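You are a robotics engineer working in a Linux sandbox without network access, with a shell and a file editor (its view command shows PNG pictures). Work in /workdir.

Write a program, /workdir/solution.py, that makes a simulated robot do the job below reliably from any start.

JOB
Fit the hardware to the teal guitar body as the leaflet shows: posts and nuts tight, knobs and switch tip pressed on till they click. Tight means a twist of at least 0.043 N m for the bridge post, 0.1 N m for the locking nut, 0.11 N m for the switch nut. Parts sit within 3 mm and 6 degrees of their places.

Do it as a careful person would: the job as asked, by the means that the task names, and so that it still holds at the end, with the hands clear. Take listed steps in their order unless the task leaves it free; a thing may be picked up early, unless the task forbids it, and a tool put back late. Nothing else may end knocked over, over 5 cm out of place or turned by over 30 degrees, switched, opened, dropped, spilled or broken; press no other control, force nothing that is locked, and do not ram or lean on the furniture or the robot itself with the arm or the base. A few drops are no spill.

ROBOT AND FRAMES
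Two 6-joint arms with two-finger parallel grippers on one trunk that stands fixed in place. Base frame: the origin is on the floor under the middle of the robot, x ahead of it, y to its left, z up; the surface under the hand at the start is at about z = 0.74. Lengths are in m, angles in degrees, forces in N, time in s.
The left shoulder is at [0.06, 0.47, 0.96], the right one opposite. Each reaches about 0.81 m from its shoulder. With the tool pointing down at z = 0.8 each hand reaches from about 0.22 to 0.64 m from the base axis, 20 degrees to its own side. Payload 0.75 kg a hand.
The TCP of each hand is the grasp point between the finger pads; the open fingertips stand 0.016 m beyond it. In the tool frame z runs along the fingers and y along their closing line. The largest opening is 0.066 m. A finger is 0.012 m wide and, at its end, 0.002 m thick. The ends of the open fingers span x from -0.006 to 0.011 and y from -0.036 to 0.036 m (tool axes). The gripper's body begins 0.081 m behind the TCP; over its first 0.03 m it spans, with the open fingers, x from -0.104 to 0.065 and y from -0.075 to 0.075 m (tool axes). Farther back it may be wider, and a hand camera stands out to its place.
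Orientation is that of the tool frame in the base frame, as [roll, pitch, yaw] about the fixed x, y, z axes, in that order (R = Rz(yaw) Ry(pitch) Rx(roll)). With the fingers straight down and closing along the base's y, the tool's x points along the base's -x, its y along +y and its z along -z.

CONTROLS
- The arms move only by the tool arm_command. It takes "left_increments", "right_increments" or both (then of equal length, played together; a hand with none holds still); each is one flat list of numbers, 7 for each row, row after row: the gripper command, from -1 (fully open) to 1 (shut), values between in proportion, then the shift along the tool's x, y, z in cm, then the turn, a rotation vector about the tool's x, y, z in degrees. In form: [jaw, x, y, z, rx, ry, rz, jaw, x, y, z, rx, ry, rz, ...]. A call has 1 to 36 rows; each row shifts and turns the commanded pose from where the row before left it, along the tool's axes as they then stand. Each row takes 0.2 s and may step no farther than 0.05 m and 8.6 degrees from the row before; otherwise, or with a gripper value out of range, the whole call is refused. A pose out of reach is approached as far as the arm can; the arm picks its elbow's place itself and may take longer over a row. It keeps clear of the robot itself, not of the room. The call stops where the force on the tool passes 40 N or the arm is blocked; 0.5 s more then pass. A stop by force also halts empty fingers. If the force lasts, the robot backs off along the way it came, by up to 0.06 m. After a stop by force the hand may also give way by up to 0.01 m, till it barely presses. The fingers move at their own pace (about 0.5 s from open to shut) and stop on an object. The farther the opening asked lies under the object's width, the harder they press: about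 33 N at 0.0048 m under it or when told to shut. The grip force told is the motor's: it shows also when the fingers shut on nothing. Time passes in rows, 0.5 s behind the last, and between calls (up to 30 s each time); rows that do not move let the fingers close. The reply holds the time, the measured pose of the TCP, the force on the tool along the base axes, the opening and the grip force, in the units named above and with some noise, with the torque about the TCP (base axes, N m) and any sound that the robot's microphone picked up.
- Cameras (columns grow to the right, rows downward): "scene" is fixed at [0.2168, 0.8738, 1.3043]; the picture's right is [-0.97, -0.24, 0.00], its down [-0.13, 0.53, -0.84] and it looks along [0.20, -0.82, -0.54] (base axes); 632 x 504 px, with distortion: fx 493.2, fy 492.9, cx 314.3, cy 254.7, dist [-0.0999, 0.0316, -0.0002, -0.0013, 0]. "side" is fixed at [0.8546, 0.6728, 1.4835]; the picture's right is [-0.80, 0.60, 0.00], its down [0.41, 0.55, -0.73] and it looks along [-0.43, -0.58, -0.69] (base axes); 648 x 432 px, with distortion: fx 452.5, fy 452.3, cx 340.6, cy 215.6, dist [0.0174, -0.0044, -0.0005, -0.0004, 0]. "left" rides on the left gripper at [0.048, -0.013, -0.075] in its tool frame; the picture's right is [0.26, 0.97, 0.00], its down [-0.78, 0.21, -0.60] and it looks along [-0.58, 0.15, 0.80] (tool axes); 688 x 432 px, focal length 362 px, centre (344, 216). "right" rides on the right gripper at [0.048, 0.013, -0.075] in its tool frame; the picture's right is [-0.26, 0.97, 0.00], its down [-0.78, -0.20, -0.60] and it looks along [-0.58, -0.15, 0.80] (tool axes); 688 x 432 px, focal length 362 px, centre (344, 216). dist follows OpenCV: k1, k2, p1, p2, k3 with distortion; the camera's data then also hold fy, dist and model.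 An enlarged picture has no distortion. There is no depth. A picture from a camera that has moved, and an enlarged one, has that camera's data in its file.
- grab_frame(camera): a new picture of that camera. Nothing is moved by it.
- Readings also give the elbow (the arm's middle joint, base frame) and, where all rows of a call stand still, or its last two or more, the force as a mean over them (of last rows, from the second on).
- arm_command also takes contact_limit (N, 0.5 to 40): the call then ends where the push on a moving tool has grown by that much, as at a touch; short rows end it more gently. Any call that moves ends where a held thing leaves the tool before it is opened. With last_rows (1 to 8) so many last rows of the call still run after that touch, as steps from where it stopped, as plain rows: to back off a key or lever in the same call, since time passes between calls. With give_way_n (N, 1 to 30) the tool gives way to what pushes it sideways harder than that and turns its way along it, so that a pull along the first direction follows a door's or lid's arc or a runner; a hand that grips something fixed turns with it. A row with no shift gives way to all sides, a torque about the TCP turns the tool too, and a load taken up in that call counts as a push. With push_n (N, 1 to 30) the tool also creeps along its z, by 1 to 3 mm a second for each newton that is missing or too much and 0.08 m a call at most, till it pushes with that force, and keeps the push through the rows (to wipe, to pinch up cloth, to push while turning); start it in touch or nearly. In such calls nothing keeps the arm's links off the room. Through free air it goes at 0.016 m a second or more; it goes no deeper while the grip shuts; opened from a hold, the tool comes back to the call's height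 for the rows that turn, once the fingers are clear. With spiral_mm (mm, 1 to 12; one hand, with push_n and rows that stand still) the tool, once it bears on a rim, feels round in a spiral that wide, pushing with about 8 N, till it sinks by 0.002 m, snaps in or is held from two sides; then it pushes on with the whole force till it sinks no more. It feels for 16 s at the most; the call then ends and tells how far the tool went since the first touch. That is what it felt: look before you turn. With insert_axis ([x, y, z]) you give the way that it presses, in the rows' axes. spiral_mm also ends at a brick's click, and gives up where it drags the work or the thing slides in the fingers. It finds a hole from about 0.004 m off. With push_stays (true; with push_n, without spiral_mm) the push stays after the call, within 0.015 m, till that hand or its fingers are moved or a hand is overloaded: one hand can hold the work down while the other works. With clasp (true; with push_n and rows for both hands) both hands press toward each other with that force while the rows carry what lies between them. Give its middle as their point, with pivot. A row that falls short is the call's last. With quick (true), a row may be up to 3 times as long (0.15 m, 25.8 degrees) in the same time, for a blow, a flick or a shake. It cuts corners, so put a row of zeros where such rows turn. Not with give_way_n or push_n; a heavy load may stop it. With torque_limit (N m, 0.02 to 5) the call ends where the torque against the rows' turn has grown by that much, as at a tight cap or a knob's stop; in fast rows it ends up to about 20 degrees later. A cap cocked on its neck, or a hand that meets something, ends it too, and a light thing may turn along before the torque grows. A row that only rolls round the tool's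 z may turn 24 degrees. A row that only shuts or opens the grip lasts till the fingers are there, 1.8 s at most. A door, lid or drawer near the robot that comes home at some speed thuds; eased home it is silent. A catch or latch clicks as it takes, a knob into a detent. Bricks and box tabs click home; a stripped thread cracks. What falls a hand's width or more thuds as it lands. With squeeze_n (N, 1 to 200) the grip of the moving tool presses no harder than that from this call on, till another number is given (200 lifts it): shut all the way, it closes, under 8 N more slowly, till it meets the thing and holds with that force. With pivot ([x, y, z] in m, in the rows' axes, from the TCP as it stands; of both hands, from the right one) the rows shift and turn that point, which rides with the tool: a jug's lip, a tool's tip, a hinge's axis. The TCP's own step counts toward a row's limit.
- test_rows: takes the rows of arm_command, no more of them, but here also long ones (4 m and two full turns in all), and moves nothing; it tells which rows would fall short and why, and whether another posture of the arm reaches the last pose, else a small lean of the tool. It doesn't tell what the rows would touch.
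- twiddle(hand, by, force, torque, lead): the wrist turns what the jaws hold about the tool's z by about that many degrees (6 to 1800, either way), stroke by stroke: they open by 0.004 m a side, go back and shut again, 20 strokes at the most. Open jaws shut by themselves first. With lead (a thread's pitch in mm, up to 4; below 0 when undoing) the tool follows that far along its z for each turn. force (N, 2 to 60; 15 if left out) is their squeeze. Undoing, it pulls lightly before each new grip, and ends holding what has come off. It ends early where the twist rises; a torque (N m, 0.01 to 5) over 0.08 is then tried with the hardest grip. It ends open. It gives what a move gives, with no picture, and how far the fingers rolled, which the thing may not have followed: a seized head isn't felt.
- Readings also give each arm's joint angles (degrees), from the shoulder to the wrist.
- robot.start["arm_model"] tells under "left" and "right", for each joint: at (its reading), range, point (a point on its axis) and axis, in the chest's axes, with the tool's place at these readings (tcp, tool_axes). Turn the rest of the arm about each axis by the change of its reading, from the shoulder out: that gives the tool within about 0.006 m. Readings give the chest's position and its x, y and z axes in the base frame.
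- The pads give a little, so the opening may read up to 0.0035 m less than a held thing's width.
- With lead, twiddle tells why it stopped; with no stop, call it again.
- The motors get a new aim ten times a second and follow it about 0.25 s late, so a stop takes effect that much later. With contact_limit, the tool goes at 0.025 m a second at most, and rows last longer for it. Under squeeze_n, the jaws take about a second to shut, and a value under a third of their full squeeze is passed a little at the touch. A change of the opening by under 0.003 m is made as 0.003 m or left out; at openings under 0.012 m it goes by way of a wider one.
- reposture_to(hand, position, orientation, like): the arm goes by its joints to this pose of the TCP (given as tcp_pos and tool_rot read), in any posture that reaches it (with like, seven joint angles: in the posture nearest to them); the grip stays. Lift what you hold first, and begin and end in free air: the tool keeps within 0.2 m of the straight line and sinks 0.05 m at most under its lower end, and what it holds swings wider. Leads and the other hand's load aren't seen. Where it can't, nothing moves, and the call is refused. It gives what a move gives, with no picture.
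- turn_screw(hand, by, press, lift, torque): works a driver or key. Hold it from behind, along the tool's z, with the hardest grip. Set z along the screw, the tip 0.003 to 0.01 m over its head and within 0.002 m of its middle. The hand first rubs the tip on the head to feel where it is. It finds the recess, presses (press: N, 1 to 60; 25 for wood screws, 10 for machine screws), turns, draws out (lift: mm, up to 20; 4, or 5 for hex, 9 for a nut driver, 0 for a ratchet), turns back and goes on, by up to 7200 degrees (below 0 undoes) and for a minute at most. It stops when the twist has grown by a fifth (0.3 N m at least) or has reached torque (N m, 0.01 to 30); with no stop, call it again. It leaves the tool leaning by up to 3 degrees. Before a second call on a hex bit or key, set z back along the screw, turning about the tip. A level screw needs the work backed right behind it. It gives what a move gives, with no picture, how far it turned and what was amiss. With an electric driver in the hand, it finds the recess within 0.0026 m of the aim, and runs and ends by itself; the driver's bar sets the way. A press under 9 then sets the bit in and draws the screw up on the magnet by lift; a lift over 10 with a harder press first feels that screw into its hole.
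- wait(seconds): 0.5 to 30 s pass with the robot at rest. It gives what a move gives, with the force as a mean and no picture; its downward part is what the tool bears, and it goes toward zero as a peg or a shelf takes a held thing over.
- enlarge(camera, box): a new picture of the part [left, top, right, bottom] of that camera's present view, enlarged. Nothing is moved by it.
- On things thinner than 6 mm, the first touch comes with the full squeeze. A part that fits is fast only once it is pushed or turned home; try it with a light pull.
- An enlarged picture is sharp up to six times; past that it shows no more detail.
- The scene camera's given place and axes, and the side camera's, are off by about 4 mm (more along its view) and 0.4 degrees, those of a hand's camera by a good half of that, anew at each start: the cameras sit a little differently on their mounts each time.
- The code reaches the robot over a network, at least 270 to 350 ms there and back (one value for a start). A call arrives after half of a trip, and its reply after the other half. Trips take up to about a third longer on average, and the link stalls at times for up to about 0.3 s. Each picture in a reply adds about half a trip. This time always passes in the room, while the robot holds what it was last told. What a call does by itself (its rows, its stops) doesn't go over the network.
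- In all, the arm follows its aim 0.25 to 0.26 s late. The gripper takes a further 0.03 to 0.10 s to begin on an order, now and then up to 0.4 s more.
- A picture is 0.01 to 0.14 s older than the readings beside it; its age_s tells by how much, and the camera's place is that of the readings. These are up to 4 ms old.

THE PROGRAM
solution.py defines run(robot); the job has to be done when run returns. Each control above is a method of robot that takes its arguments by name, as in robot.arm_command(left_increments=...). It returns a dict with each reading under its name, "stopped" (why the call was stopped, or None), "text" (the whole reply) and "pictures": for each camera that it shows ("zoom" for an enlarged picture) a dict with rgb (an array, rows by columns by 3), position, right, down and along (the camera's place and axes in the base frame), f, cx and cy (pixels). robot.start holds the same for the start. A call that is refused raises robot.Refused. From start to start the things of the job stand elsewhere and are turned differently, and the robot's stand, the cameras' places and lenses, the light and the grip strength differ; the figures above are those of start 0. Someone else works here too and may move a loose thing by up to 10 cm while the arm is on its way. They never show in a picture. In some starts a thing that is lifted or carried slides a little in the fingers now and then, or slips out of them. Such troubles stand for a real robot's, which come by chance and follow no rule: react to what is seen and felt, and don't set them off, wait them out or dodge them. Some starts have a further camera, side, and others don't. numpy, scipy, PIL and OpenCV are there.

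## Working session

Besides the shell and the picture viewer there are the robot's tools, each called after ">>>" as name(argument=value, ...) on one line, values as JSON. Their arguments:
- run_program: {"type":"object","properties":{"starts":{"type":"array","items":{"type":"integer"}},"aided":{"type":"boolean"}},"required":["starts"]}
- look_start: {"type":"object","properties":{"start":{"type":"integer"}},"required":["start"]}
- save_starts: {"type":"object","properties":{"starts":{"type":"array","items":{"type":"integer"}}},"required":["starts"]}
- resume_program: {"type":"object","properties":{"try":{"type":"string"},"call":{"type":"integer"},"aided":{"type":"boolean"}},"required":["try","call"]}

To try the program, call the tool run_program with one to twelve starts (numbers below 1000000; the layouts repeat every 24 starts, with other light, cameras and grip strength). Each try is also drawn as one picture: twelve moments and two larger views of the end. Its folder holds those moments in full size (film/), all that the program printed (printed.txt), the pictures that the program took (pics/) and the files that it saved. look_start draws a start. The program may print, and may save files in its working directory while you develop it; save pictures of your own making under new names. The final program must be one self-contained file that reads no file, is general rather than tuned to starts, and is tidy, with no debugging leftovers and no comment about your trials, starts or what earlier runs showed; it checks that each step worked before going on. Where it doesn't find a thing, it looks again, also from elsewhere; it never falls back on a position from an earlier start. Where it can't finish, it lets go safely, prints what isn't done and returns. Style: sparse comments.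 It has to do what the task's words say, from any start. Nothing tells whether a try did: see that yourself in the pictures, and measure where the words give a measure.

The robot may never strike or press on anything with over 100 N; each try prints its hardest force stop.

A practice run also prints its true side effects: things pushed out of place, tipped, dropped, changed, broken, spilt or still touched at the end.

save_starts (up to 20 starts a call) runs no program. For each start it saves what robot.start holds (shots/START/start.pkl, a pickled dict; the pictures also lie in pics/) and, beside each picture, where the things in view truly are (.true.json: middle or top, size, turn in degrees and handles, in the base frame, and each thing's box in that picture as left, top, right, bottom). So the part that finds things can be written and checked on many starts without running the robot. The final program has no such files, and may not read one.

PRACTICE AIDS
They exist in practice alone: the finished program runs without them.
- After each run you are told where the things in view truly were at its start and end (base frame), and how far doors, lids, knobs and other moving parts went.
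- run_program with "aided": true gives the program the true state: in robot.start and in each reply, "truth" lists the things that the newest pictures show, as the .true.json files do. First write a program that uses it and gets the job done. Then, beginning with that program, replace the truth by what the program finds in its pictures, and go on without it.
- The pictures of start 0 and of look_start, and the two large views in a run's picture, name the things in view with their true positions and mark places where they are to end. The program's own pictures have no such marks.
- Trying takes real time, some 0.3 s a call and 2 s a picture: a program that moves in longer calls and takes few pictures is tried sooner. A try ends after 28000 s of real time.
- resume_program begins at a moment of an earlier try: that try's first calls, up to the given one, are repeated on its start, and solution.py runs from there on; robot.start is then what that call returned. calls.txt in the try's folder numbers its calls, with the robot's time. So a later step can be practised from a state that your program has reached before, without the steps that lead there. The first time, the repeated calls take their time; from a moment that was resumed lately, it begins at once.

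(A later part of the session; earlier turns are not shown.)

```bash
cd /workdir && cat src/p9*.py
```

```text
# ---------------------------------------------------------------- taking up

def descent(tool):
    """Straight down, but along the fingers' faces."""
    return unit(tool.R[:, 1] * tool.R[2, 1] - UP)


def lowest_fingertip(tool, opening):
    return min((tool @ corners)[:, 2].min() for corners in both_fingers(blade(0), opening))


def clearance(part, tool):
    """How far the hand has to back off to have its fingertips above a part."""
    return max((part.pose @ part.kind.shape.corners)[:, 2].max() - lowest_fingertip(tool, part.width), 0) + 2 * MM


def roomy_opening(obstacles, width, tools):
    """The widest opening that the fingers have room for in all these poses, with a margin."""
    snug = min(finger_gap(obstacles, obstacles.close, tools, width).min() - 0.3 * MM, 0.5 * MM)
    for gap in (7 * MM, 5.5 * MM, 4 * MM):
        if finger_gap(obstacles, obstacles.near, tools, width + 2 * gap).min() > snug:
            return min(width + 2 * gap, WIDE)
    return width + 5.5 * MM


def home(arm, point, goal, way, gate, tolerance, beyond=1.):
    """Brings a point of the tool along way to goal or so far beyond, having it on line by the time that it is gate short of it."""
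    for step in range(16):
        miss = goal - arm.tool() @ point
        left, aside = miss @ way, miss - way * (miss @ way)
        slack = max(1, step / 5)
        lined_up = norm(aside) < tolerance * slack or gate > 0 and left < gate - 2.5 * MM
        if -beyond < left < 0.7 * MM * slack and lined_up:
            return
        ahead = min(left, left / 2 + 2 * MM, 7 * MM) if lined_up else min(left - gate, (left - gate) / 2 + 1.5 * MM, 7 * MM)
        arm.nudge(point, aside + way * ahead, way, give=1.5 * MM / slack ** 2)
        strain, miss = arm.strain(), goal - arm.tool() @ point
        if strain @ way > 2.5 * MM and -beyond < miss @ way < 2 * MM:
            return
        if strain @ way > 6 * MM:
            require(arm.force @ way > -4, 'something is in the way')
            arm.reset()
        elif norm(np.cross(strain, way)) > 3.5 * MM:
            arm.relax()
            if norm(miss) < 2.5 * MM:
                return
    raise Trouble('the hand did not get there')


def set_yaw(arm, pose, tolerance):
    line(arm, pose)
    for _ in range(3):
        if abs(rotvec(pose.R @ arm.tool().R.T)[2]) > rad(tolerance):
            line(arm, pose)


def spot(arm, part, reach, height):
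    """Looks for a part within reach of where it should lie and about so far off its height; gives its pose and the match."""
    shape, found = part.kind.shape, []
    picture, ways = arm.look(part.middle(), shape.radius + 0.012), level_freedom(3.5 * MM, height, 6)
    ray = unit(part.middle() - picture.pose.p)
    for model in [shape] + ([] if part.kind.round else [Drawn(shape.curves[0])]):
        slid = slide(picture, model, part.pose, reach, max(0.45 * MM, shape.radius / 70))[1]
        for pose in [part.pose] + [slid + ray * k * height for k in (0, -2, 2)]:
            pose, match, _ = fit([picture], model, pose, ways, (1, 0.7, 0.5, 0.3, 0.2), pivot=part.middle(pose))
            found.append((pose, match - 0.15 * (model is not shape) - 10 * norm(pose.p - part.pose.p)))
    return max(found, key=lambda f: f[1])


def holding(arm, part):
    return min(part.width, part.kind.width) - 5 * MM < arm.opening < part.width + 3 * MM


def centred(part, grip, share=1., slip=0.):
    """A part's pose in the tool's frame once the fingers have centred it and by that share squared it up, after a slip along its length."""
    y, k = np.array([0, 1., 0]), abs(grip.R[1]).argmax()
    if part.kind.round:
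        pinch, facing = part.middle(grip), unit(y - grip.axis * grip.axis[1])
    else:
        pinch, facing = part.pinch + (slip, 0, 0), grip.R[:, k] * np.sign(grip.R[1, k])
        if part.across:
            rim = resample(part.kind.shape.curves[0] * MM, MM)[0]
            walls = rim[np.argsort(abs(rim[:, 0] - pinch[0]))[:12], 1]
            pinch[1] += share * ((walls.max() + walls.min()) / 2 - pinch[1])
            facing = grip.R[:, 1] * np.sign(grip.R[1, 1])
        grip += grip.R[:, 0] * -slip
        pinch = grip @ pinch
    swing = np.cross(facing, y)
    return grip.turned(turn(share * unit(swing) * np.arcsin(min(norm(swing), 1))), pinch) + -y * pinch[1]


def check_load(arm):
    """Measures how the part sits between the fingers."""
    part, shape = arm.held, arm.held.kind.shape
    require(holding(arm, part), 'the %s is not in the hand' % part.kind.name)
    picture = arm.look(part.middle(arm.tool() @ part.grip), shape.radius + 0.008, at_load=True)
    (x, y, z), pivot, loose = picture.tool.R.T, picture.tool @ (PAD - UP * 3 * MM), 5 if part.askew else 1
    ways = freedom(('shift', x, 2 * MM), ('shift', y, 0.5 * MM * loose), ('shift', z, 1.5 * MM),
                   ('turn', x, 0.8 * loose), ('turn', y, 4), ('turn', z, 0.4 * loose))
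    found = []

    def consider(pose, doubt):
        pose, match, _ = fit([picture], shape, pose, ways, (2, 1.4) * part.askew + (1, 0.7, 0.5, 0.3, 0.2), pivot=pivot)
        found.append((pose, match - doubt * (1 if match > 0.5 else 2.5)))
        found.sort(key=lambda f: -f[1])

    for share in (0, 0.35, 0.7, 1) if part.askew else (1,):
        consider(picture.tool @ centred(part, part.grip, share), 0)
    for swing, slip in itertools.product((0, -12, 12, -25, 25, -45, 45), (0,) if part.kind.round else (0, -0.016, 0.016, -0.03, 0.03)):
        if found[0][1] < (0.45 if slip else 0.55):
            pose = (picture.tool @ centred(part, part.grip, 1, slip)).turned(turn(y * rad(swing)), pivot)
            moved, ray = slide(picture, shape, pose, 0.008)[1].p - pose.p, unit(pose.p - picture.pose.p)
            consider(pose + (moved - y * (moved @ y) - ray * (moved @ ray)), abs(swing) / 400 + abs(slip) + 0.03)
    pose = found[0][0]
    if part.kind.round and len(part.kind.sides) == 1:
        consider(pose @ part.kind.over, 0.07)
    for slip in () if part.kind.round else np.array([-10, -6.5, -3, 3, 6.5, 10]) * MM:
        consider(pose + pose.R[:, 0] * slip, 0.02 + 3 * abs(slip))
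    pose, match = found[0]
    part.grip = picture.tool.inv @ pose if match > 0.33 else centred(part, part.grip)
    part.pinch = part.grip.inv @ (PAD - UP * 3 * MM)
    return match


def pick(world, part, arm, stance, hand, width):
    part.pose, part.width, part.pinch = stance, width, hand @ PAD
    part.askew, part.across = bool(part.kind is GUARDS or abs(hand.R[:, 1]).max() < 0.999), abs(hand.R[1, 1]) > 0.4
    goal = stance @ hand
    way, gate, obstacles = descent(goal), clearance(part, goal), world.obstacles(part)
    approach(arm, goal + way * -(gate + 0.02), world.obstacles(), roomy_opening(obstacles, width, goal[None]))
    gaps = [finger_gap(o, o.close, goal[None], opening)[0] for o, opening in ((obstacles, width), (world.obstacles(), width + 6 * MM))]
    shallow, flush = gate < 5.5 * MM, gate < 7 * MM and min(gaps) < 1.2 * MM
    try:
        (pose, match), fresh, part.just_seen = spot(arm, part, 0.008, 1.8 * MM), part.just_seen, False
        if match > 0.33 and norm(part.middle(pose) - part.middle()) < 6 * MM:
            part.pose, goal = pose, pose @ hand
        else:
            world.vain_grasps.append(part.middle())
            require(fresh and match > 0.2, 'the %s is not where it was' % part.kind.name)
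        set_yaw(arm, goal + way * -(gate + 6 * MM), 3)
        deeper = goal.axis * (2 * MM, 2 * MM, 0) + way * MM * (shallow and not flush)
        home(arm, PAD, goal @ PAD + deeper, way, gate, 1.2 * MM, 1.6 * MM)
        if flush:
            touch_down(arm, goal.R)
        arm.grip(0., squeeze_n=part.kind.squeeze)
        if not holding(arm, part):
            world.vain_grasps.append(part.middle())
            raise Trouble('the fingers missed the %s' % part.kind.name)
        arm.held, part.grip = part, centred(part, arm.tool().inv @ part.pose, not part.askew)
        part.width = arm.opening + MM if part.askew and not part.kind.round else width
    finally:
        part.lose()
    line(arm, arm.tool() + UP * 0.03, 0)
    check_load(arm)


# ---------------------------------------------------------------- setting down

def let_go(arm, obstacles):
    if norm(arm.strain()) > 2 * MM:
        arm.relax()
    part, tool = arm.held, arm.tool()
    arm.grip(roomy_opening(obstacles, part.width, tool[None]))
    arm.held, part.pose = None, tool @ part.grip


def back_off(arm, part):
    tool = arm.tool()
    line(arm, tool + descent(tool) * -(clearance(part, tool) + 0.018), 0, 4 * MM)


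def aim_by(world, arm, place, goal):
    """Goes to where the place's marks show past the load; gives by how much they stand off where they were thought to be."""
    obstacles = world.obstacles()
    X = np.vstack([(pose @ shape.edges(UP, 2 * MM)[0])[::2] for shape, pose in place.marks] or [place.pose.p])
    steps = np.arange(-60, 61, 10) * MM
    shifts = np.array(list(itertools.product(steps, steps, place.clear + np.array([12, 22, 35, 55]) * MM)))
    shifts = shifts[arm.room(arm.solve(goal + shifts)) > 2]
    require(len(shifts), 'the place is out of reach')
    poses = Pose(goal.p + shifts, np.tile(goal.R, (len(shifts), 1, 1)))
    shown = in_view(arm, poses, X, 4 * MM).mean(1) * bool(place.marks)
    cramped = np.clip(0.008 - obstacles.hand_gap(poses, arm.opening, arm.load()), 0, 1)
    approach(arm, poses[(norm(shifts, axis=1) + 20 * cramped - 0.15 * np.minimum(shown, 0.9)).argmin()], obstacles)
    offsets, ways = [], level_freedom(3 * MM, MM)
    for shape, pose in place.marks:
        points = pose @ shape.edges(UP, MM)[0]
        picture = arm.look(points.mean(0), norm(points - points.mean(0), axis=1).max() + 0.008)
        fits = [fit([picture], shape, start, ways) for start in (pose, slide(picture, shape, pose, 3 * MM)[1])]
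        fits.append(fit([picture], shape, slide(picture, shape, pose, 3.5 * MM, 0.2 * MM, 0.5 * MM)[1], ways, (0.3, 0.2, 0.15)))
        found, match, shown = max(fits, key=lambda f: f[1] - 30 * norm(f[0].p - pose.p))
        if match > 0.45 and match * shown > 0.16 and norm(found.p - pose.p) < 4 * MM:
            offsets.append(found.p - pose.p)
    offset = np.mean(offsets or [np.zeros(3)], 0)
    if place.marks and not world.body_checked and (not offsets or norm(offset[:2]) > 2.8 * MM):
        follow_body(world, arm)
        raise Trouble('the place does not show where it should be')
    return offset


def sink(arm, point, goal, guided=0.):
    """Lowers a point of the tool toward goal till it meets something; from the height guided above goal on it follows its guide."""
    for step in range(20):
        miss, load = goal - arm.tool() @ point, -arm.strain()[2]
        if miss[2] > -0.4 * MM or load > MM * (1 if arm.force[2] > 5 else 2):
            break
        down = min(-miss[2] + 0.3 * MM, 2.5 * MM if step < 2 or load > MM else 5 * MM)
        arm.nudge(point, miss * (1, 1, 0) * (load < MM and -miss[2] > guided) - UP * down, -UP, 0)


def bear(arm, point, R, force):
    """Pushes straight down with a point of the tool, giving way to the sides and keeping the tool's axes at R."""
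    pose = Pose(arm.tool() @ point - R @ point - UP * MM * np.sign(force), R)
    require(not arm.move([arm.reach(pose)], push=force)['stopped'], 'the hand was stopped')


def touch_down(arm, R):
    """Lets the fingertips down till they rest on something."""
    before = arm.tool() @ PAD
    bear(arm, PAD, R, 2)
    if (before - arm.tool() @ PAD)[2] > 1.5 * MM:
        bear(arm, PAD, R, 2)


def settle(arm, point, goal, R):
    """Lets the load find its way down a guide under a light push; returns how far above goal it stays."""
    miss, idle = arm.tool() @ point - goal, 0
    while miss[2] > 0.8 * MM and norm(miss[:2]) < 4 * MM and idle < 2:
        bear(arm, point, R, 2 + 2.5 * idle)
        before, miss = miss, arm.tool() @ point - goal
        idle = idle + 1 if before[2] - miss[2] < 0.6 * MM else 0
    return miss[2]


def stir(arm, point, goal):
    """Circles the hand about the wrist while its load bears on a rim; returns whether the load then dropped."""
    rest, start, wrist = arm.aim, arm.tool() @ point, arm.skeleton(arm.aim)[1]
    aim, centre, here = arm.forward(rest), np.zeros(3), start
    lever = aim @ point - wrist
    for half in range(8):
        angles = 180 * half + np.arange(30, 181, 30.)
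        shifts = centre + heading(angles) * (2 + angles[:, None] / 200) * MM
        poses = aim.turned(turn(np.cross(lever, shifts) / (lever @ lever) + np.outer(np.sin(rad(0.7 * angles)), UP * rad(1))), wrist)
        require(not arm.play(arm.inverse(poses + (aim @ point + shifts - poses @ point)))['stopped'], 'the hand was stopped')
        before, here = here, arm.tool() @ point
        centre += (goal - (before + here) / 2) * (0.7, 0.7, 0)
        if here[2] < start[2] - 1.3 * MM or norm((here - goal)[:2]) > 3 * MM:
            break
    arm.play([arm.inverse(aim + (here - start) * (1, 1, 0))] * 2)
    return (arm.tool() @ point)[2] < start[2] - MM


def put(world, arm, place, rng):
    """Sets the held part on its place, or on its guide as far as it slides; the fingers stay shut."""
    part, kind, obstacles = arm.held, arm.held.kind, world.obstacles()
    cost = rate_place(arm, obstacles, kind, place, part.hold())[:, 0]
    require(np.isfinite(cost.min()), 'the %s cannot be set down as it is held' % kind.name)
    stance, grip = stances(kind, place.pose)[cost.argmin()], part.grip
    for attempt in range(4):
        offset = aim_by(world, arm, place, stance @ part.grip.inv)
        check_load(arm)
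        require(norm(part.middle(part.grip) - part.middle(grip)) < 3 * MM and angle_between(part.grip.axis, grip.axis) < 7,
                'the %s has shifted in the fingers' % kind.name)
        goal = (stance + offset + heading(rng.uniform(0, 360)) * attempt * 0.3 * MM) @ part.grip.inv
        point = goal.inv @ (place.pose.p + (goal @ part.grip).p - stance.p)
        fingers = max(-finger_gap(obstacles, obstacles.close, goal[None], part.width)[0], 0)
        goal += UP * fingers * (not place.entry)
        bottom = goal @ point
        set_yaw(arm, goal + UP * (place.clear + 9 * MM), 3 if kind.round or not place.entry else 0.6)
        if place.clear > place.entry:
            home(arm, point, bottom + UP * (place.clear + 2 * MM), -UP, 0, 1.5 * MM)
        home(arm, point, bottom + UP * (place.entry + 1.5 * MM), -UP, 0, 0.55 * MM if place.entry else 2 * MM)
        world.body_checked = False
        if not place.entry:
            sink(arm, point, bottom - UP * MM)
            return offset
        low = place.start - 1.5 * MM if place.finish else fingers
        sink(arm, point, bottom + UP * low, place.entry - low - 2 * MM)
        left = settle(arm, point, bottom + UP * low, goal.R)
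        for _ in range(2):
            if left > 2.5 * MM and place.finish != 'screw' and stir(arm, point, bottom):
                left = settle(arm, point, bottom + UP * low, goal.R)
            else:
                break
        if left < (3.7 + attempt if place.finish == 'screw' else 2.5) * MM and norm((arm.tool() @ point - bottom)[:2]) < 3.5 * MM:
            return offset
        lift_off(arm, place)
    raise Trouble('the %s does not go onto its place' % kind.name)


def lift_off(arm, place):
    """Draws the held part straight up off its guide."""
    arm.relax()
    lowest = (arm.tool() @ arm.load()[0])[:, 2].min()
    line(arm, arm.tool() + UP * max(place.pose.p[2] + place.clear + 0.012 - lowest, 5 * MM), 0, 4 * MM)


def restful_axes(part):
    """The hand's axes that bring a held part nearest to a sound rest; an overturned flat part then topples toward its base."""
    R = hand_axes(0, *np.array(list(itertools.product(np.arange(-45, 46, 5.), repeat=2))).T)
    attitude, incline = R @ part.grip.R, angle_between(R[..., 2], -UP)
    tilt, slope = angle_between(attitude[..., 2], UP), deg(np.arcsin(np.clip(abs(attitude[:, 2, 0]), 0, 1)))
    badness = abs(tilt[:, None] - part.kind.rests).min(1) + 3 * slope * (not part.kind.round) + 0.1 * incline
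    return R[(badness + 999 * (incline > 52)).argmin()]


def lay_down(world, arm):
    """Lays the held part down on a free spot nearby that is within easy reach."""
    part, obstacles, found = arm.held, world.obstacles(), []
    for R in about(2, rad(np.arange(0, 360, 30))) @ restful_axes(part):
        tool = Pose(R=R)
        pose = tool @ part.grip
        lowest = min((tool @ arm.load()[0])[:, 2].min(), lowest_fingertip(tool, part.width + 8 * MM))
        for spare in (0.024, 0.012, 0.004):
            spots = free_spots(world, obstacles, part.kind.shape, pose + -part.middle(pose), spare)[::7]
            if len(spots):
                tools = Pose(spots - (*part.middle(pose)[:2], lowest - MM), np.tile(R, (len(spots), 1, 1)))
                qs = arm.solve(tools)
                badness = norm(tools.p - arm.tool().p, axis=1) + 2 * np.maximum(norm((spots - arm.shoulder)[:, :2], axis=1) - 0.52, 0)
                badness += np.clip(1 - arm.room(qs) / 8, 0, 9) + (abs(qs[:, 3]) > rad(95)) + 0.001 / spare + 0.02 * abs(qs[:, 5] - arm.q[5])
                badness += obstacles.gap(obstacles.wide, tools, np.vstack([HAND, *both_fingers(FINGER[8:], part.width + 8 * MM)])) < 3 * MM
                found.append((badness.min(), tools[badness.argmin()]))
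    goal = min(found, key=lambda f: f[0])[1]
    approach(arm, goal + UP * 0.02, obstacles)
    sink(arm, PAD, goal @ PAD - UP * MM)
    let_go(arm, obstacles)
    back_off(arm, part)
    part.lose()


# ---------------------------------------------------------------- pressing and screwing

def press(arm, seat, clicks):
    """Pushes the held part down till more than so many clicks have been heard; returns whether they have."""
    point, R = arm.held.grip.p, arm.tool().R
    for force in np.arange(6, 27, 2.5):
        if arm.bot.clicks == clicks and (arm.tool() @ point)[2] > seat.pose.p[2] - 3 * MM:
            bear(arm, point, R, force)
    arm.relax()
    return arm.bot.clicks > clicks


def revolve(arm, tool, axis, angles, rise=0., push=0.):
    """Swings the hand through the pose tool turned clockwise by each angle round the upright through the point axis."""
    poses = tool.turned(about(2, -rad(angles)), axis) + np.outer(rise - PITCH * angles / 360, UP)
    require(not arm.move(arm.solve(poses), push=push)['stopped'], 'the hand was stopped')


def start_thread(world, arm, axis):
    """Turns the held part under a push; if the thread then holds it against a pull, returns the angle."""
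    obstacles, qs = world.obstacles(), arm.solve(arm.tool().turned(about(2, -rad(np.arange(5, 300, 5))), axis))
    gaps = finger_gap(obstacles, obstacles.close, arm.tool(qs), arm.held.width)
    arc = 5 * np.cumprod((arm.room(qs) > 1) & (gaps > -MM)).sum()
    revolve(arm, arm.tool(), axis, np.arange(0, arc + 1, 7.5), -0.5 * MM, 3)
    before = arm.tool()
    bear(arm, PAD, before.R, -3)
    caught = arm.tool().p[2] - before.p[2] < 2.2 * MM
    arm.relax()
    return arc if caught else None


def best_stroke(world, part, pose, haste):
    """The arm, the hand's pose relative to the part's place and the angle for a sound stroke, the longer the more haste."""
    obstacles, kind, holds, found = world.obstacles(part), part.kind, Holds(part.kind.holds.group(), slack=0), []
    for arm in world.bot.arms:
        cost, q = rate(arm, obstacles, kind, pose, holds)
        cost, arc = cost[:360 // SPIN], arcs(cost, q)[:360 // SPIN]
        lean = angle_between(holds.hands.axis, -UP)
        badness = np.where(arc > 0, haste / np.maximum(arc, 1) + holds.costs + 0.3 * cost + (lean / 40) ** 2, np.inf)
        spin, g = np.unravel_index(badness.argmin(), badness.shape)
        found.append((badness[spin, g], arm, (squared(kind, pose) @ kind.spins[spin] @ holds.hands[g]) + -pose.p, arc[spin, g]))
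    badness, *stroke = min(found, key=lambda f: f[0])
    require(np.isfinite(badness), 'the %s cannot be turned' % kind.name)
    return stroke


def stroke(arm, part, seat, axis, arc, idle):
    """Turns the gripped part by up to arc and counts the twists that stand well over what is asked; returns the angle."""
    tool, done, due = arm.tool(), 0, 360 * seat.start / PITCH
    core = tool.inv @ part.middle()
    while done < arc and part.twists < 3 and holding(arm, part) and norm((arm.tool() @ core - axis)[:2]) < (3 if part.twists else 4.5) * MM:
        piece = min(arc - done, 100, max(10 if part.twists else 20, due - 220 - part.turned))
        revolve(arm, tool, axis, done + np.linspace(0, piece, 2 + int(piece / 8))[1:], push=3 * (part.turned < 60))
        done, part.turned = done + piece, part.turned + piece
        if part.turned < due - 200:
            idle.append(arm.torque[2])
        else:
            part.twists += holding(arm, part) and arm.torque[2] > np.clip(np.median(idle), 0.05, 0.1) + max(0.8 * seat.twist, 0.07)
    return done


def screw(world, part, seat):
    """Turns a part down its thread, stroke by stroke, till it has three times been felt to be tight."""
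    def height():
        return max(seat.start - PITCH * part.turned / 360, 0)

    resumed, part.worked, due = part.worked, True, 360 * seat.start / PITCH
    if resumed:
        follow_body(world, world.bot.nearer(part.pose.p))
    axis = np.r_[part.pose.p[:2], seat.pose.p[2]]
    arm, hand, arc = best_stroke(world, part, Pose(axis), 250 if height() > 0.5 * MM else 50)
    opening = roomy_opening(world.obstacles(part), part.width, (hand + axis).turned(about(2, -rad(np.arange(0, arc, 7.5))), axis) + UP * 4 * MM)
    part.pose = Pose(axis + UP * height())
    way, gate = descent(hand), clearance(part, hand + part.pose.p) + 1.5 * MM
    approach(arm, hand + (part.pose.p - way * (gate + 0.014)), world.obstacles(), opening)
    shown = not resumed or shows_at(arm, part)
    axis[:2], idle, misses, most = part.pose.p[:2], [0.06], 0, max(due, part.turned) + 3 * 360
    while shown:
        part.pose = Pose(axis + UP * max(height() - 1.5 * MM, 0))
        home(arm, PAD, hand @ PAD + part.pose.p, way, gate, 1.3 * MM, 1.3 * MM)
        arm.grip(0., squeeze_n=part.kind.squeeze)
        done, gate = stroke(arm, part, seat, axis, arc, idle), 0
        arm.grip(opening)
        misses = 0 if done else misses + 1
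        if part.twists >= 3 or misses > 2 or part.turned > most:
            break
        revolve(arm, hand + part.pose.p, axis, np.r_[done, np.arange(done, 0, -7.5), 0], 4 * MM)
    part.fitted = part.twists >= 3
    part.pose = Pose(axis + UP * height() * (not part.fitted))
    back_off(arm, part)
    if not (shown and shows_at(arm, part) or part.fitted):
        part.lose()
    require(part.fitted, 'the %s does not get tight' % part.kind.name)


def shows_at(arm, part):
    """Whether a part shows in the pose that it should have; takes the pose that it shows in."""
    pose, match = spot(arm, part, 0.005, 0.3 * MM)
    if match > 0.36:
        part.pose = pose
    return match > 0.36
```

```bash
cd /workdir && cat src/pA*.py src/p8*.py
```

```text
# ---------------------------------------------------------------- the job

def seats(world):
    """Each kind with its place on the body, in the order of the leaflet."""
    def at(place, z=0., yaw=0.):
        return world.body @ Pose((np.array(place) + (0, 0, z)) * MM, about(2, rad(yaw)))

    for place in BUSHINGS:
        yield POSTS, Place(at(place, -5), 8, [(BUSHING, at(place))], 'screw', 4.5, 0.043)
    for place in STUDS:
        yield SPACERS, Place(at(place), 25, [(STUD, at(place))])
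    yield TAILPIECES, Place(at(np.mean(STUDS, 0), 8), 17, [(Above(STUD, 9), at(place)) for place in STUDS])
    for place in STUDS:
        yield NUTS, Place(at(place, 19), 6, [(Above(STUD, 20), at(place))], 'screw', 5, 0.1)
    yield BRIDGES, Place(at(np.mean(BUSHINGS, 0), 7), 10, [(Above(POST, 10), at(place, -5)) for place in BUSHINGS])
    for place in CAVITIES:
        yield PICKUPS, Place(at(place, -11), 11, [(CAVITY, at(place))])
    for pose in [part.pose for part in world.parts if part.kind is PICKUPS]:
        yield RINGS, Place(pose + UP * 11 * MM, 15, [(PICKUP, pose)])
    yield GUARDS, Place(at(np.mean(GUARD_PINS, 0), 8, -90), 7.2, [(GUARD_PIN, at(place)) for place in GUARD_PINS])
    for place in SWITCHES:
        yield WASHERS, Place(at(place), 7, [(SWITCH, at(place))], clear=21)
        yield SWITCH_NUTS, Place(at(place, 1.8), 6, [(Above(SWITCH, 3), at(place))], 'screw', 5.6, 0.11, clear=19.2)
    for place in POTS:
        yield KNOBS, Place(at(place, 3), 10, [(POT, at(place))], 'press', 3)
    for place in SWITCHES:
        yield TIPS, Place(at(place, 13), 8, [(Group((SWITCH, (0, 0, 0)), (SWITCH_NUT, (0, 0, 1.8))), at(place))], 'press', 5.8)


def sits(part, pose):
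    """Whether a part lies in this pose."""
    poses = stances(part.kind, pose)
    turns = deg(norm(rotvec(poses.R @ part.pose.R.T), axis=1))
    tilts = angle_between(poses.axis, part.pose.axis) if part.kind.round else turns
    return ((tilts < 4) & (norm(poses.p - part.pose.p, axis=1) < 2 * MM)).any()


def on_thread(part, seat):
    """If a part stands on its thread, about how many degrees it has been turned down."""
    offset = part.middle() - part.middle(seat.pose)
    upright = angle_between(stances(part.kind, part.pose).axis, UP).min() < 12
    if seat.finish == 'screw' and upright and norm(offset[:2]) < 3 * MM and offset[2] < seat.start + 2.5 * MM:
        return 360 * max(seat.start - offset[2], 0) / PITCH


def set_down(world, arm, place, is_seat, rng):
    """Puts the held part on a place, presses it home or starts it on its thread, lets go and looks at it."""
    part, clicks = arm.held, world.bot.clicks
    pose = place.pose + put(world, arm, place, rng)
    if place.finish == 'screw':
        part.turned, part.twists, part.worked = start_thread(world, arm, pose.p), 0, False
    if place.finish == 'press':
        part.fitted = press(arm, place, clicks)
    if place.finish and not part.fitted and part.turned is None:
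        lift_off(arm, place)
        raise Trouble('the %s did not catch' % part.kind.name)
    let_go(arm, world.obstacles())
    poses = stances(part.kind, pose + UP * place.start * (place.finish == 'screw'))
    part.pose = poses[norm(rotvec(poses.R @ part.pose.R.T), axis=1).argmin()]
    back_off(arm, part)
    if place.finish == 'screw':
        part.pose = pose + UP * place.start
    elif shows_at(arm, part):
        part.fitted |= is_seat and sits(part, pose)
    elif not part.fitted:
        part.lose()


def advance(world, kind, seat, rng, daring):
    """Takes one step toward having a part of this kind on its seat; returns whether one is there."""
    parts = [part for part in world.parts if part.kind is kind and not part.fitted]
    for arm in world.bot.arms:
        if arm.held:
            part, place = arm.held, plan_place(world, arm, seat, rng)
            if place is None:
                lay_down(world, arm)
            else:
                set_down(world, arm, place, place is seat, rng)
            return part.fitted
    for part in sorted(parts, key=lambda part: (part.turned is None, part.moved == 0, part.pose is None)):
        if part.pose is None:
            search(world, part)
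            part.turned = on_thread(part, seat) if part.patience > 0 else None
            part.patience -= 1
        if part.turned is not None:
            screw(world, part, seat)
        elif not seat.finish and sits(part, seat.pose):
            part.fitted = True
        else:
            take = plan_take(world, part, seat, rng, daring + 0.15 * max(part.moved - 2, 0))
            if take is None:
                continue
            part.moved += 1
            pick(world, part, *take)
        return part.fitted
    for part in parts:
        part.lose()
    raise Trouble('there is no way to take the %s' % kind.name)


def fit_part(world, step, rng):
    """Does a step of the leaflet, by as many moves as it takes."""
    failures = 0
    for _ in range(45):
        kind, seat = next(itertools.islice(seats(world), step, None))
        try:
            if advance(world, kind, seat, rng, 0.2 * failures):
                return
        except Trouble as trouble:
            failures += 1
            print('%s; trying again' % trouble)
            recover(world)
            if failures > 11:
                break
    raise Trouble('the %s is not fitted' % kind.name)


def recover(world):
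    """Takes stock of the hands and lifts them clear."""
    for arm in world.bot.arms:
        if abs(arm.q - PARK).max() > 0.1:
            arm.reset()
            if arm.held:
                arm.held.stopover, arm.held.patience = None, arm.held.patience - 1
            if arm.held and not holding(arm, arm.held):
                arm.held.last, arm.held = arm.tool() @ arm.held.grip, None
            if not arm.held and arm.jaw == 1:
                arm.grip(min(arm.opening + 8 * MM, WIDE))
            arm.move(arm.reach(arm.tool() + np.outer(np.arange(1, 9), UP * 4 * MM)))


def withdraw(world):
    """Lays down what is still held and takes both hands clear."""
    for arm in world.bot.arms * 2:
        try:
            if arm.held:
                lay_down(world, arm)
            if abs(arm.q - PARK).max() > 0.1:
                travel(arm, PARK, world.obstacles())
        except Trouble:
            recover(world)


def run(robot):
    bot, rng, world = Bot(robot), np.random.default_rng(0), None
    for _ in range(2):
        try:
            world = world or survey(bot)
        except Trouble as trouble:
            print(trouble)
    if world is None:
        print('Not done: nothing is fitted.')
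        return
    try:
        for step in range(len(world.parts)):
            fit_part(world, step, rng)
        print('All parts are fitted.')
    except Trouble as trouble:
        print('Not done: %s. Left over: %s.' % (trouble, ', '.join(part.kind.name for part in world.parts if not part.fitted)))
    withdraw(world)


# ---------------------------------------------------------------- parts and holds

SPIN = 15
PITCH = MM
LEANS = np.arange(-180, 180, 7.5)


def pad_margin(X):
    """How far points in the tool's frame lie inside the outline of the finger pads."""
    depth = PAD[2] - X[..., 2]
    return np.minimum(depth, np.minimum(X[..., 0] + 1.8 * MM + 0.355 * depth, 8.3 * MM + 0.19 * depth - X[..., 0]))


class Holds:
    """Poses of the hand on a part, each with the width between the fingers and a cost; slack eases the limits on their use."""

    def __init__(self, *groups, slack=3):
        hands, widths, costs = zip(*groups)
        self.hands = Pose(np.vstack([h.p for h in hands]), np.vstack([h.R for h in hands]))
        self.widths, self.costs = np.hstack(widths), np.hstack(costs)
        self.slack = np.broadcast_to(slack, self.costs.shape)

    def group(self):
        return self.hands, self.widths, self.costs


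def holds_on(rim, band, yaws=(0,), along=(0,), skews=(0,), rolls=(0,), depths=(-2, -0.5, 0.8, 2, 3.2, 4.6, 6.5), floor=-99, extra=0.):
    """Groups of holds on a wall, given by its rim and a band of heights in mm; a number for the rim is a round part's diameter."""
    low, high = np.array(band) * MM
    if np.ndim(rim):
        (rim, tangents), leans, acrosses, breadth = resample(rim * MM, 2 * MM), LEANS[abs(LEANS) < 50], (3.3,), 9
        normals = np.cross(tangents, UP)
    else:
        normals, leans, acrosses, breadth = np.array([(0, 1., 0), (0, -1, 0)]), LEANS, (0.5, 3.3, 6), 1
        rim = normals * rim / 2 * MM
    wall, normals = np.vstack([level(rim, z) for z in np.linspace(low, high, 7)]), np.tile(normals, (7, 1))
    lean, roll, across, depth = np.array(list(itertools.product(leans, rolls, acrosses, depths)), float).T
    for yaw, skew, x in itertools.product(yaws, skews, along):
        R = hand_axes(yaw + skew, lean, roll)
        hands = Pose(heading(yaw) * x * MM + UP * (low + high) / 2 - apply(R, np.c_[across * MM, 0 * lean, PAD[2] - depth * MM]), R)
        X, facing = (wall - hands.p[:, None]) @ R, R[:, :, 1] @ normals.T
        inside = [np.where(side * facing > 0.5, pad_margin(X), -1) for side in (1, -1)]
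        right, left = (np.where(i > 0, side * X[..., 1], -1).max(1) for i, side in zip(inside, (1, -1)))
        hands, width = hands + R[:, :, 1] * (right - left)[:, None] / 2, right + left
        margin = np.minimum(inside[0].max(1), inside[1].max(1))
        cover = np.clip(np.array(inside) / MM, 0, 1).sum((0, 2)) / (14 * breadth) * min((high - low) / (6 * MM), 1.5)
        cost = np.clip(1 - margin / (4 * MM), 0, 1) + 0.4 * np.clip(1 - cover, 0, 1) + abs(across - 3.3) / 25 + depth / 100
        cost += abs(x) / 60 + abs(skew) / 25 + abs(roll) / 12 + extra
        tips = (hands @ PAD)[:, 2] - abs(R[:, 2, 0]) * 5 * MM - abs(R[:, 2, 1]) * (width / 2 + 3 * MM)
        good = (margin > 1.4 * MM) & (width < WIDE - 5.5 * MM) & (tips > floor * MM)
        yield hands[good], width[good], cost[good]


class Kind:
    """A kind of part, held across its width by a band of its height, both in mm."""

    def __init__(self, name, shape, width, band, squeeze=30, rests=(0,), turns=2, reversible=False, along=(0,), others=(), waist=None):
        self.name, self.shape, self.width, self.squeeze, self.rests, self.turns = name, shape, width * MM, squeeze, rests, turns
        self.round = isinstance(shape, Turned)
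        self.spins = Pose(R=about(2, -rad(np.arange(0, 360, SPIN if self.round else 360 / turns))))
        self.middle, self.over = UP * shape.height / 2, Pose(UP * (2 * waist * MM if waist else shape.height), about(int(self.round), np.pi))
        self.sides = [Pose()] + [self.over] * reversible
        self.wall, self.others = (width if self.round else shape.curves[0], band, (0, 180) if turns == 1 else (0,), along), others
        self.holds = Holds(*holds_on(*self.wall))
        self.sure = 0.14 * len(shape.edges(np.array([0.04, 0.1, 0.16]), MM)[0])

    def awkward_holds(self):
        """Holds for a flat part that lies crosswise at the edge of reach, on its side or on its back."""
        depths = np.arange(-4, 9, 1.)
        groups = list(holds_on(*self.wall, np.arange(-48, 49, 8), (-18, -12, -6, 0, 6, 12, 18), depths, -13))
        groups += [group for other in self.others for group in holds_on(depths=depths, **other)]
        for R in about(0, rad([90, 180, 270])):
            low, high = (bound(self.shape.corners @ R.T, 0) / MM for bound in (np.min, np.max))
            rim = oblong(*(low + high) / 2, *(high - low)[:2], 0.5)
            for hands, widths, costs in holds_on(rim, (max(high[2] - 9, low[2]), high[2]), along=(-12, 0, 12), depths=(1.8, 3.2, 4.6)):
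                groups.append((Pose(R=R.T) @ hands, widths, costs))
        return Holds(*groups)


POSTS = Kind('bridge post', POST, 15.8, (8, 12), rests=(56, 90, 125), waist=10)
SPACERS = Kind('spacer', SPACER, 14, (0, 8), 25, (0, 90), reversible=True)
NUTS = Kind('locking nut', NUT, 15.8, (0, 8.8), 40, (0, 90, 180))
KNOBS = Kind('knob', KNOB, 24.8, (0, 10.4), rests=(0, 90, 180))
TIPS = Kind('switch tip', TIP, 9.4, (0, 13), rests=(0, 90, 180))
WASHERS = Kind('switch washer', WASHER, 34, (0, 1.8), 12, reversible=True)
SWITCH_NUTS = Kind('switch nut', SWITCH_NUT, 19, (0, 6), 40, (0, 90), reversible=True)
TAILPIECES = Kind('tailpiece', TAILPIECE, 18, (0, 11), along=(-24, -12, 0, 12, 24),
                  others=[dict(rim=oblong(0, 0, 0, 58, 15, 2), band=(11, 15), yaws=(90,), skews=(-8, 0, 8), floor=11.2, extra=4)])
BRIDGES = Kind('bridge', BRIDGE, 13.7, (0, 9), along=(-20, -10, 0, 10, 20))
PICKUPS = Kind('pickup', PICKUP, 38, (14, 25), along=(-12, 0, 12))
RINGS = Kind('pickup ring', RING, 46, (0, 8), along=(-24, -12, 0, 12, 24),
             others=[dict(rim=oblong(39.9, 0, 0, 9.2, 46, 0.5), band=(0, 8), yaws=(90, 270), along=(-3,), skews=(-9, 0, 9))])
GUARDS = Kind('finger guard', GUARD, 43, (0, 3), 20, turns=1, along=(-24, -12, 0, 12, 24))


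class Part:
    """pose is where it lies, if known; grip is its pose in the tool's frame, and pinch its point between the pads."""

    def __init__(self, kind, pose=None):
        self.kind, self.pose, self.last, self.stopover = kind, pose, None, None
        self.grip, self.pinch, self.width, self.askew, self.across = None, None, kind.width, False, True
        self.fitted, self.just_seen, self.moved, self.patience = False, False, 0, 0
        self.turned, self.twists, self.worked = None, 0, False

    def middle(self, pose=None):
        return (pose or self.pose) @ self.kind.middle

    def lose(self):
        self.last, self.pose, self.turned = self.pose, None, None

    def hold(self):
        return Holds((self.grip.inv[None], self.width, 9), slack=6)


class Place:
    """Where a part goes, with marks of (shape, pose) to aim by.

    Above that, in mm, it meets its guide at entry, is free of it at clear, and has to be pressed or screwed from start."""

    def __init__(self, pose, entry=0., marks=(), finish=None, start=0., twist=0., clear=0., cost=0.):
        self.pose, self.marks, self.finish, self.twist, self.cost = pose, marks, finish, twist, cost
        self.entry, self.start, self.clear = entry * MM, start * MM, max(entry, clear) * MM


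def squared(kind, pose):
    """The same pose of a round part, spun so that its y axis is level."""
    if not kind.round:
        return pose
    return Pose(pose.p, about(2, rad(bearing(pose.axis))) @ about(1, rad(angle_between(pose.axis, UP))))


def stances(kind, pose):
    """All poses in which a part looks the same, in the order of a clockwise turn."""
    found = [squared(kind, pose @ side) @ kind.spins for side in kind.sides]
    return Pose(np.vstack([f[:].p for f in found]), np.vstack([f.R for f in found]))


def finger_gap(obstacles, heights, tools, opening, points=FINGERTIP):
    aside = tools.R[..., 1] * np.reshape(opening, (-1, 1)) / 2
    return np.minimum(*[obstacles.gap(heights, tools + side * aside, points * MM * (1, side, 1)) for side in (-1, 1)])


def rate(arm, obstacles, kind, pose, holds, drop=0.3 * MM):
    """For each stance of a part and each hold, a cost that is endless where it can't be done, and the joint angles.

    The fingertips may keep the hand up by drop."""
    tools = stances(kind, pose)[:, None] @ holds.hands
    q, lean, slant = arm.solve(tools), angle_between(tools.axis, -UP), deg(np.arcsin(np.clip(abs(tools.R[..., 2, 1]), 0, 1)))
    room, cost, slack, drop = arm.room(q), np.full(lean.shape, np.inf), holds.slack, np.broadcast_to(drop, holds.costs.shape)
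    excess = np.max([3 - room, 32 - deg(q[..., 2]), lean - 54, slant - 32, deg(abs(q[..., 3])) - 100], 0)
    able = (excess < slack) & (room > -1)
    for i in np.array_split(np.argwhere(able), 1 + able.sum() // 500) if able.any() else ():
        i = tuple(i.T)
        tips = np.minimum(*[finger_gap(obstacles, obstacles.close, tools[i], holds.widths[i[1]] + more) for more in (0, 5 * MM)])
        free = tips > -drop[i[1]]
        if not free.any():
            continue
        i, tips = tuple(k[free] for k in i), tips[free]
        opening = holds.widths[i[1]] + 5 * MM
        hand = np.minimum(obstacles.gap(obstacles.wide, tools[i], HAND), finger_gap(obstacles, obstacles.wide, tools[i], opening, FINGER[8:]))
        hand += slack[i[1]] / 2 * MM - np.minimum(tips, 0)
        snug = finger_gap(obstacles, obstacles.near, tools[i], opening + 2 * MM) < 0.5 * MM
        cost[i] = np.where(hand > 3 * MM, 0.4 * snug + np.clip(1 - tips / (2 * MM), 0, 2) ** 2 + 0.5 * np.clip(1 - hand / 0.012, 0, 1), np.inf)
    strain = np.clip(1.25 - room / 12, 0, 1) + 2.5 * np.clip(1 - (deg(q[..., 2]) - 32) / 25, 0, 1) ** 2 + np.clip(1 - deg(q[..., 4]) / 35, 0, 1)
    return cost + 0.4 * np.maximum(excess, 0) + 0.5 * strain + 0.4 * (lean / 50) ** 2 + slant / 60 + 0.03 * q[..., 5] ** 2, q


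def arcs(cost, q):
    """How many degrees a held round part can be turned clockwise from each stance."""
    cost, q = cost.reshape(-1, 360 // SPIN, cost.shape[-1]), q.reshape(-1, 360 // SPIN, *q.shape[1:])
    link = np.isfinite(cost + np.roll(cost, -1, 1)) & (abs(q - np.roll(q, -1, 1)).max(-1) < rad(35))
    return SPIN * np.cumprod([np.roll(link, -k, 1) for k in range(20)], 0).sum(0).reshape(-1, cost.shape[-1])


def rate_place(arm, obstacles, kind, place, holds):
    """Like rate, with the cost of what has to be done at the place."""
    pose = place.pose + UP * (place.start if place.finish == 'screw' else 0.6 * MM)
    drop = (2 if place.entry and not place.finish else 0.35) + (holds.slack > 3) * (1.2 if place.entry else 8)
    cost, q = rate(arm, obstacles, kind, pose, holds, drop * MM)
    lean = angle_between((stances(kind, place.pose)[:, None] @ holds.hands).axis, -UP)
    if place.finish == 'screw':
        arc = arcs(cost, q)
        cost = np.where(arc >= 75, 0.3 * cost + 100 / np.maximum(arc, 1), np.inf)
    return cost + (lean / (33 if place.finish else 60)) ** 2 * (place.entry > 0) + place.cost


def free_spots(world, obstacles, shape, pose, spare):
    """Points of the bench and the body with flat room for a shape in this attitude."""
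    chart = Chart(0, 4 * MM)
    outline = np.round(footprint(shape, Pose(R=pose.R) + pose.p * (1, 1, 0))[:, ::-1] / chart.cell).astype(np.int32) + 25
    room = cv2.dilate(cv2.fillConvexPoly(np.zeros((51, 51), np.uint8), outline, 1), disc(spare / chart.cell))
    high, low = cv2.dilate(obstacles.near[::4, ::4], room), cv2.erode(world.floor[::4, ::4], room)
    cells = np.argwhere((high - low < MM) & (low > world.table - MM))
    return np.c_[chart.point(cells)[:, :2], low[tuple(cells.T)]]


def stagings(world, obstacles, part, X, tilts, rng):
    """Places where a part can be set down to be taken anew: within easy reach near X, and between the arms."""
    kind, places = part.kind, []
    for tilt in tilts:
        ways = [(yaw, 0.024) for yaw in range(0, 360, 45)] if tilt else [(0, spare) for spare in (0.016, 0.01, 0.004)]
        for yaw, spare in ways if kind.round else [(yaw, 0.008) for yaw in np.arange(0, 360 / kind.turns, 22.5)]:
            pose = lying(kind.shape, tilt, yaw) if kind.round else Pose(R=about(2, rad(yaw)))
            spots = free_spots(world, obstacles, kind.shape, pose, spare)
            far = np.array([norm((spots - arm.shoulder)[:, :2], axis=1) for arm in world.bot.arms])
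            luck = 0.03 * norm(spots[:, :2] - rng.uniform((0.3, -0.3), (0.6, 0.3)), axis=1) / 0.1
            for badness in (abs(far.min(0) - 0.43) + 0.5 * norm(spots - X, axis=1), far.max(0)) if len(spots) else ():
                places.append(Place(pose + spots[(badness + luck).argmin()], cost=0.3 * bool(tilt) + 0.001 / spare))
    return places


def cheapest_way(world, part, here, seat, holds, first, rng):
    """For each arm and hold, at the cost first, the cheapest next place and the cost of all the way from there to the seat."""
    kind, obstacles = part.kind, world.obstacles(part)
    sockets = [Place(pose + UP * 2 * MM, 8, [(SOCKET, pose)]) for pose in (world.mat @ Pose(np.array(at) * MM) for at in SOCKETS)
               if kind is POSTS and all(p is part or p.pose is None or norm((p.middle() - pose.p)[:2]) > 0.02 for p in world.parts)]
    places, puts = [], []
    for hops, tilts in enumerate((None, [t for t in kind.rests if t < 60], [t for t in kind.rests if t == 90])):
        more = stagings(world, obstacles, part, here.p, tilts, rng) + sockets * (hops == 1) if hops else [seat]
        places += more
        puts += [[rate_place(arm, obstacles, kind, place, holds).min(0) for arm in world.bot.arms] for place in more]
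        values = np.r_[0, np.full(len(places) - 1, np.inf)]
        for _ in range(3):
            onward = (np.array(puts) + values[:, None, None]).min(0)
            values[1:] = 1 + 0.3 * part.moved ** 2 + (np.array(puts)[1:] + holds.costs + onward).min((1, 2), initial=np.inf)
        totals = np.array(puts) + values[:, None, None] + first
        if totals.min() < 2.2 + 2.3 * hops:
            break
    return np.array(places)[totals.argmin(0)], totals.min(0)


def plan_take(world, part, seat, rng, daring):
    """The best way to take a part up: an arm, the part's stance, the hand's pose on it and the width there.

    An awkward hold serves only to lay the part down better; daring varies the choice."""
    kind, obstacles, arms = part.kind, world.obstacles(part), world.bot.arms
    for awkward in (False,) if kind.round else (False, True):
        holds = kind.awkward_holds() if awkward else kind.holds
        whim = np.sum((stances(kind, part.pose)[:, None] @ holds.hands).R * unit(rng.normal(size=9)).reshape(3, 3), (2, 3))
        takes = np.array([rate(arm, obstacles, kind, part.pose, holds, MM)[0] + daring * whim for arm in arms])[:, :len(kind.spins.R)]
        totals = takes.min(1) + holds.costs + 0.3 * daring * rng.random(len(holds.costs))
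        places = np.full(totals.shape, seat)
        if not awkward and np.isfinite(totals).any():
            places, totals = cheapest_way(world, part, part.pose, seat, holds, totals, rng)
        if np.isfinite(totals).any():
            a, g = np.unravel_index(totals.argmin(), totals.shape)
            part.stopover, part.patience = None if places[a, g] is seat else places[a, g], 0 if awkward else 3
            return arms[a], stances(kind, part.pose)[takes[a, :, g].argmin()], holds.hands[g], holds.widths[g]


def plan_place(world, arm, seat, rng):
    """Where the held part is to go next, if this hold is still to be used."""
    part, usual = arm.held, arm.held.kind.holds
    if part.patience <= 0:
        return None
    if np.isfinite(rate_place(arm, world.obstacles(), part.kind, part.stopover or seat, part.hold())).any():
        return part.stopover or seat
    holds = Holds(part.hold().group(), usual.group(), slack=np.r_[part.hold().slack, usual.slack])
    first = np.where(np.outer([other is arm for other in world.bot.arms], np.arange(len(holds.costs)) == 0), 0, np.inf)
    places, totals = cheapest_way(world, part, arm.tool() @ part.grip, seat, holds, first, rng)
    if np.isfinite(totals).any():
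        return places.flat[totals.argmin()]
```

```bash
cd /workdir && cat dev/build.sh && cat src/p*.py > solution.py && (time OMP_NUM_THREADS=1 timeout 550 python dev/dry.py 18 2>&1 | tail -30)
```

```text
#!/bin/bash
cd /workdir; cat src/p*.py dev/devrun.py "$@" > solution.py; python -m py_compile solution.py && wc -l solution.py
Traceback (most recent call last):
  File "/workdir/dev/dry.py", line 37, in <module>
    run(Robot(int(sys.argv[1])))
    ~~~^^^^^^^^^^^^^^^^^^^^^^^^^
  File "/workdir/solution.py", line 2468, in run
    world = world or survey(bot)
                     ~~~~~~^^^^^
  File "/workdir/solution.py", line 1614, in survey
    prior, top = calibrate_roughly(bot.arms, pictures), BENCH + BODY_DEPTH
                 ~~~~~~~~~~~~~~~~~^^^^^^^^^^^^^^^^^^^^
  File "/workdir/solution.py", line 853, in calibrate_roughly
    source, uv = (np.array(a).swapaxes(0, 1) for a in zip(*feature_sightings(pictures)))
    ^^^^^^^^^^
ValueError: not enough values to unpack (expected 2, got 0)
real	0m4.422s
user	0m4.100s
sys	0m0.709s
```

```bash
cd /workdir && cat dev/truthworld.py && (time OMP_NUM_THREADS=1 timeout 550 python dev/truthworld.py 4 7 10 16 2>&1 | tail -30)
```

```text
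exec(open('/workdir/dev/off.py').read()); exec(open('/workdir/dev/state.py').read())
import json
def truth(n):
    seen={}
    for f in glob.glob('/workdir/shots/%d/pics/*.true.json'%n):
        t=json.load(open(f)); t=t if isinstance(t,list) else t.get('things',t)
        for x in t: seen[(x['name'],tuple(x.get('centre',x.get('top',[]))))]=x
    return list(seen.values())
def truthworld(n):
    b=fakebot(n); T=truth(n); w=World.__new__(World); w.body_checked=False; w.vain_grasps=[]; w.bot,w.chart,w.parts,w.stand=b,Chart(0,MM),[],None
    W=np.array([x for x in T if x['name']=='switch washer'][0]['centre'])
    w.hull=np.zeros(Chart(0,4*MM).shape,np.float32); w.front=W[0]-.19
    K={'bridge':BRIDGES,'tailpiece':TAILPIECES,'covered pickup':PICKUPS,'pickup ring':RINGS,'finger guard':GUARDS}
    for x in T:
        if x['name'] in K:
            k=K[x['name']]; w.parts.append(Part(k,Pose((*x['centre'][:2],x['foot_top_z'][0]),about(2,rad(x['yaw']+90*(k is not GUARDS))))))
            if k is GUARDS: w.stand=w.parts[-1].pose
    w.build(Pose((W[0]+.005,W[1]-.24,.789)),Pose((W[0],W[1],.75)))
    return w
def hold_brief(stance,hand,width):
    t=stance@hand; y=hand.R[:,1]
    return 'lean%.0f roll%.0f skew%.0f w%.1f at%s'%(angle_between(t.axis,-UP),deg(np.arcsin(y[2])),wrap(2*(bearing(y)-90))/2,width/MM,np.round(hand@PAD/MM))
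def simulate(w,part,seat,rng,verbose=False):
    out=[]
    for hop in range(4):
        t=time.time(); take=plan_take(w,part,seat,rng,0); t1=time.time()-t
        if not take: out.append('NO PLAN'); break
        arm,stance,hand,width=take; arm.q=arm.solve(stance@hand); part.grip,part.width,arm.held,part.pose=hand.inv.turned(about(1,rad(rng.normal()*1.5)),PAD)+rng.normal(size=3)*(1.2,0,.9)*MM,width,part,None
        place=plan_place(w,arm,seat,rng); arm.held=None
        out.append('%s %s room%.0f -> %s %.0f+%.0fs'%(arm.side[0],hold_brief(stance,hand,width),arm.room(arm.q),'NO PLACE' if place is None else 'SEAT' if place is seat else np.round(place.pose.p/MM),t1,time.time()-t-t1))
        if place is None:
            arm.held=part; G=[]; globals().update(approach=lambda a,p,o,*k:G.append(p+UP*-.02),sink=lambda *a:0,let_go=lambda *a:0,back_off=lambda *a:0); t=time.time()
            lay_down(w,arm); arm.held=None; part.pose=G[0]@part.grip; out[-1]+=' laid %s tilt%.0f lean%.0f room%.0f %.0fs'%(np.round(part.pose.p/MM),angle_between(part.pose.axis,UP),angle_between(G[0].axis,-UP),arm.room(arm.solve(G[0])),time.time()-t)
            part.pose=Pose((*part.pose.p[:2],w.support(part.pose.p)),about(2,rad(bearing(part.pose.R[:,0])))); continue
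        cost=rate_place(arm,w.obstacles(),part.kind,place,part.hold())[:,0]; part.pose=stances(part.kind,place.pose)[cost.argmin()]
        if place is seat: out[-1]+=' lean%.0f'%angle_between((part.pose@hand).axis,-UP); break
    part.pose=seat.pose; part.fitted=True
    return out
if __name__=='__main__':
  rng=np.random.default_rng(0)
  for n in map(int,sys.argv[1:]):
    w=truthworld(n); b=w.bot
    for kind,seat in seats(w):
        parts=[p for p in w.parts if p.kind is kind and not p.fitted]
        if not parts: continue
        part=parts[0]; r=(part.pose.p-b.right.shoulder)*(1,1,0)
        where='%s d%.3f ang%.0f'%(kind.name,norm(r),abs(wrap(2*(bearing(part.pose.R[:,0])-bearing(r)))/2))
        out=simulate(w,part,seat,rng)
        if norm(r)>.66 or len(out)>2 or 'SEAT' not in out[-1]: print(n,where,' | '.join(out),flush=True)
16 bridge d0.650 ang82 r lean38 roll0 skew40 w32.9 at[ 4. -4.  5.] room8 -> NO PLACE 5+0s laid [ 596. -440.  741.] tilt1 lean35 room9 4s | r lean0 roll0 skew0 w13.7 at[0. 0. 3.] room18 -> [324.   0. 740.] 1+0s | l lean8 roll0 skew0 w13.7 at[0. 0. 3.] room22 -> SEAT 0+0s lean8
real	0m34.446s
user	0m31.931s
sys	0m2.487s
```

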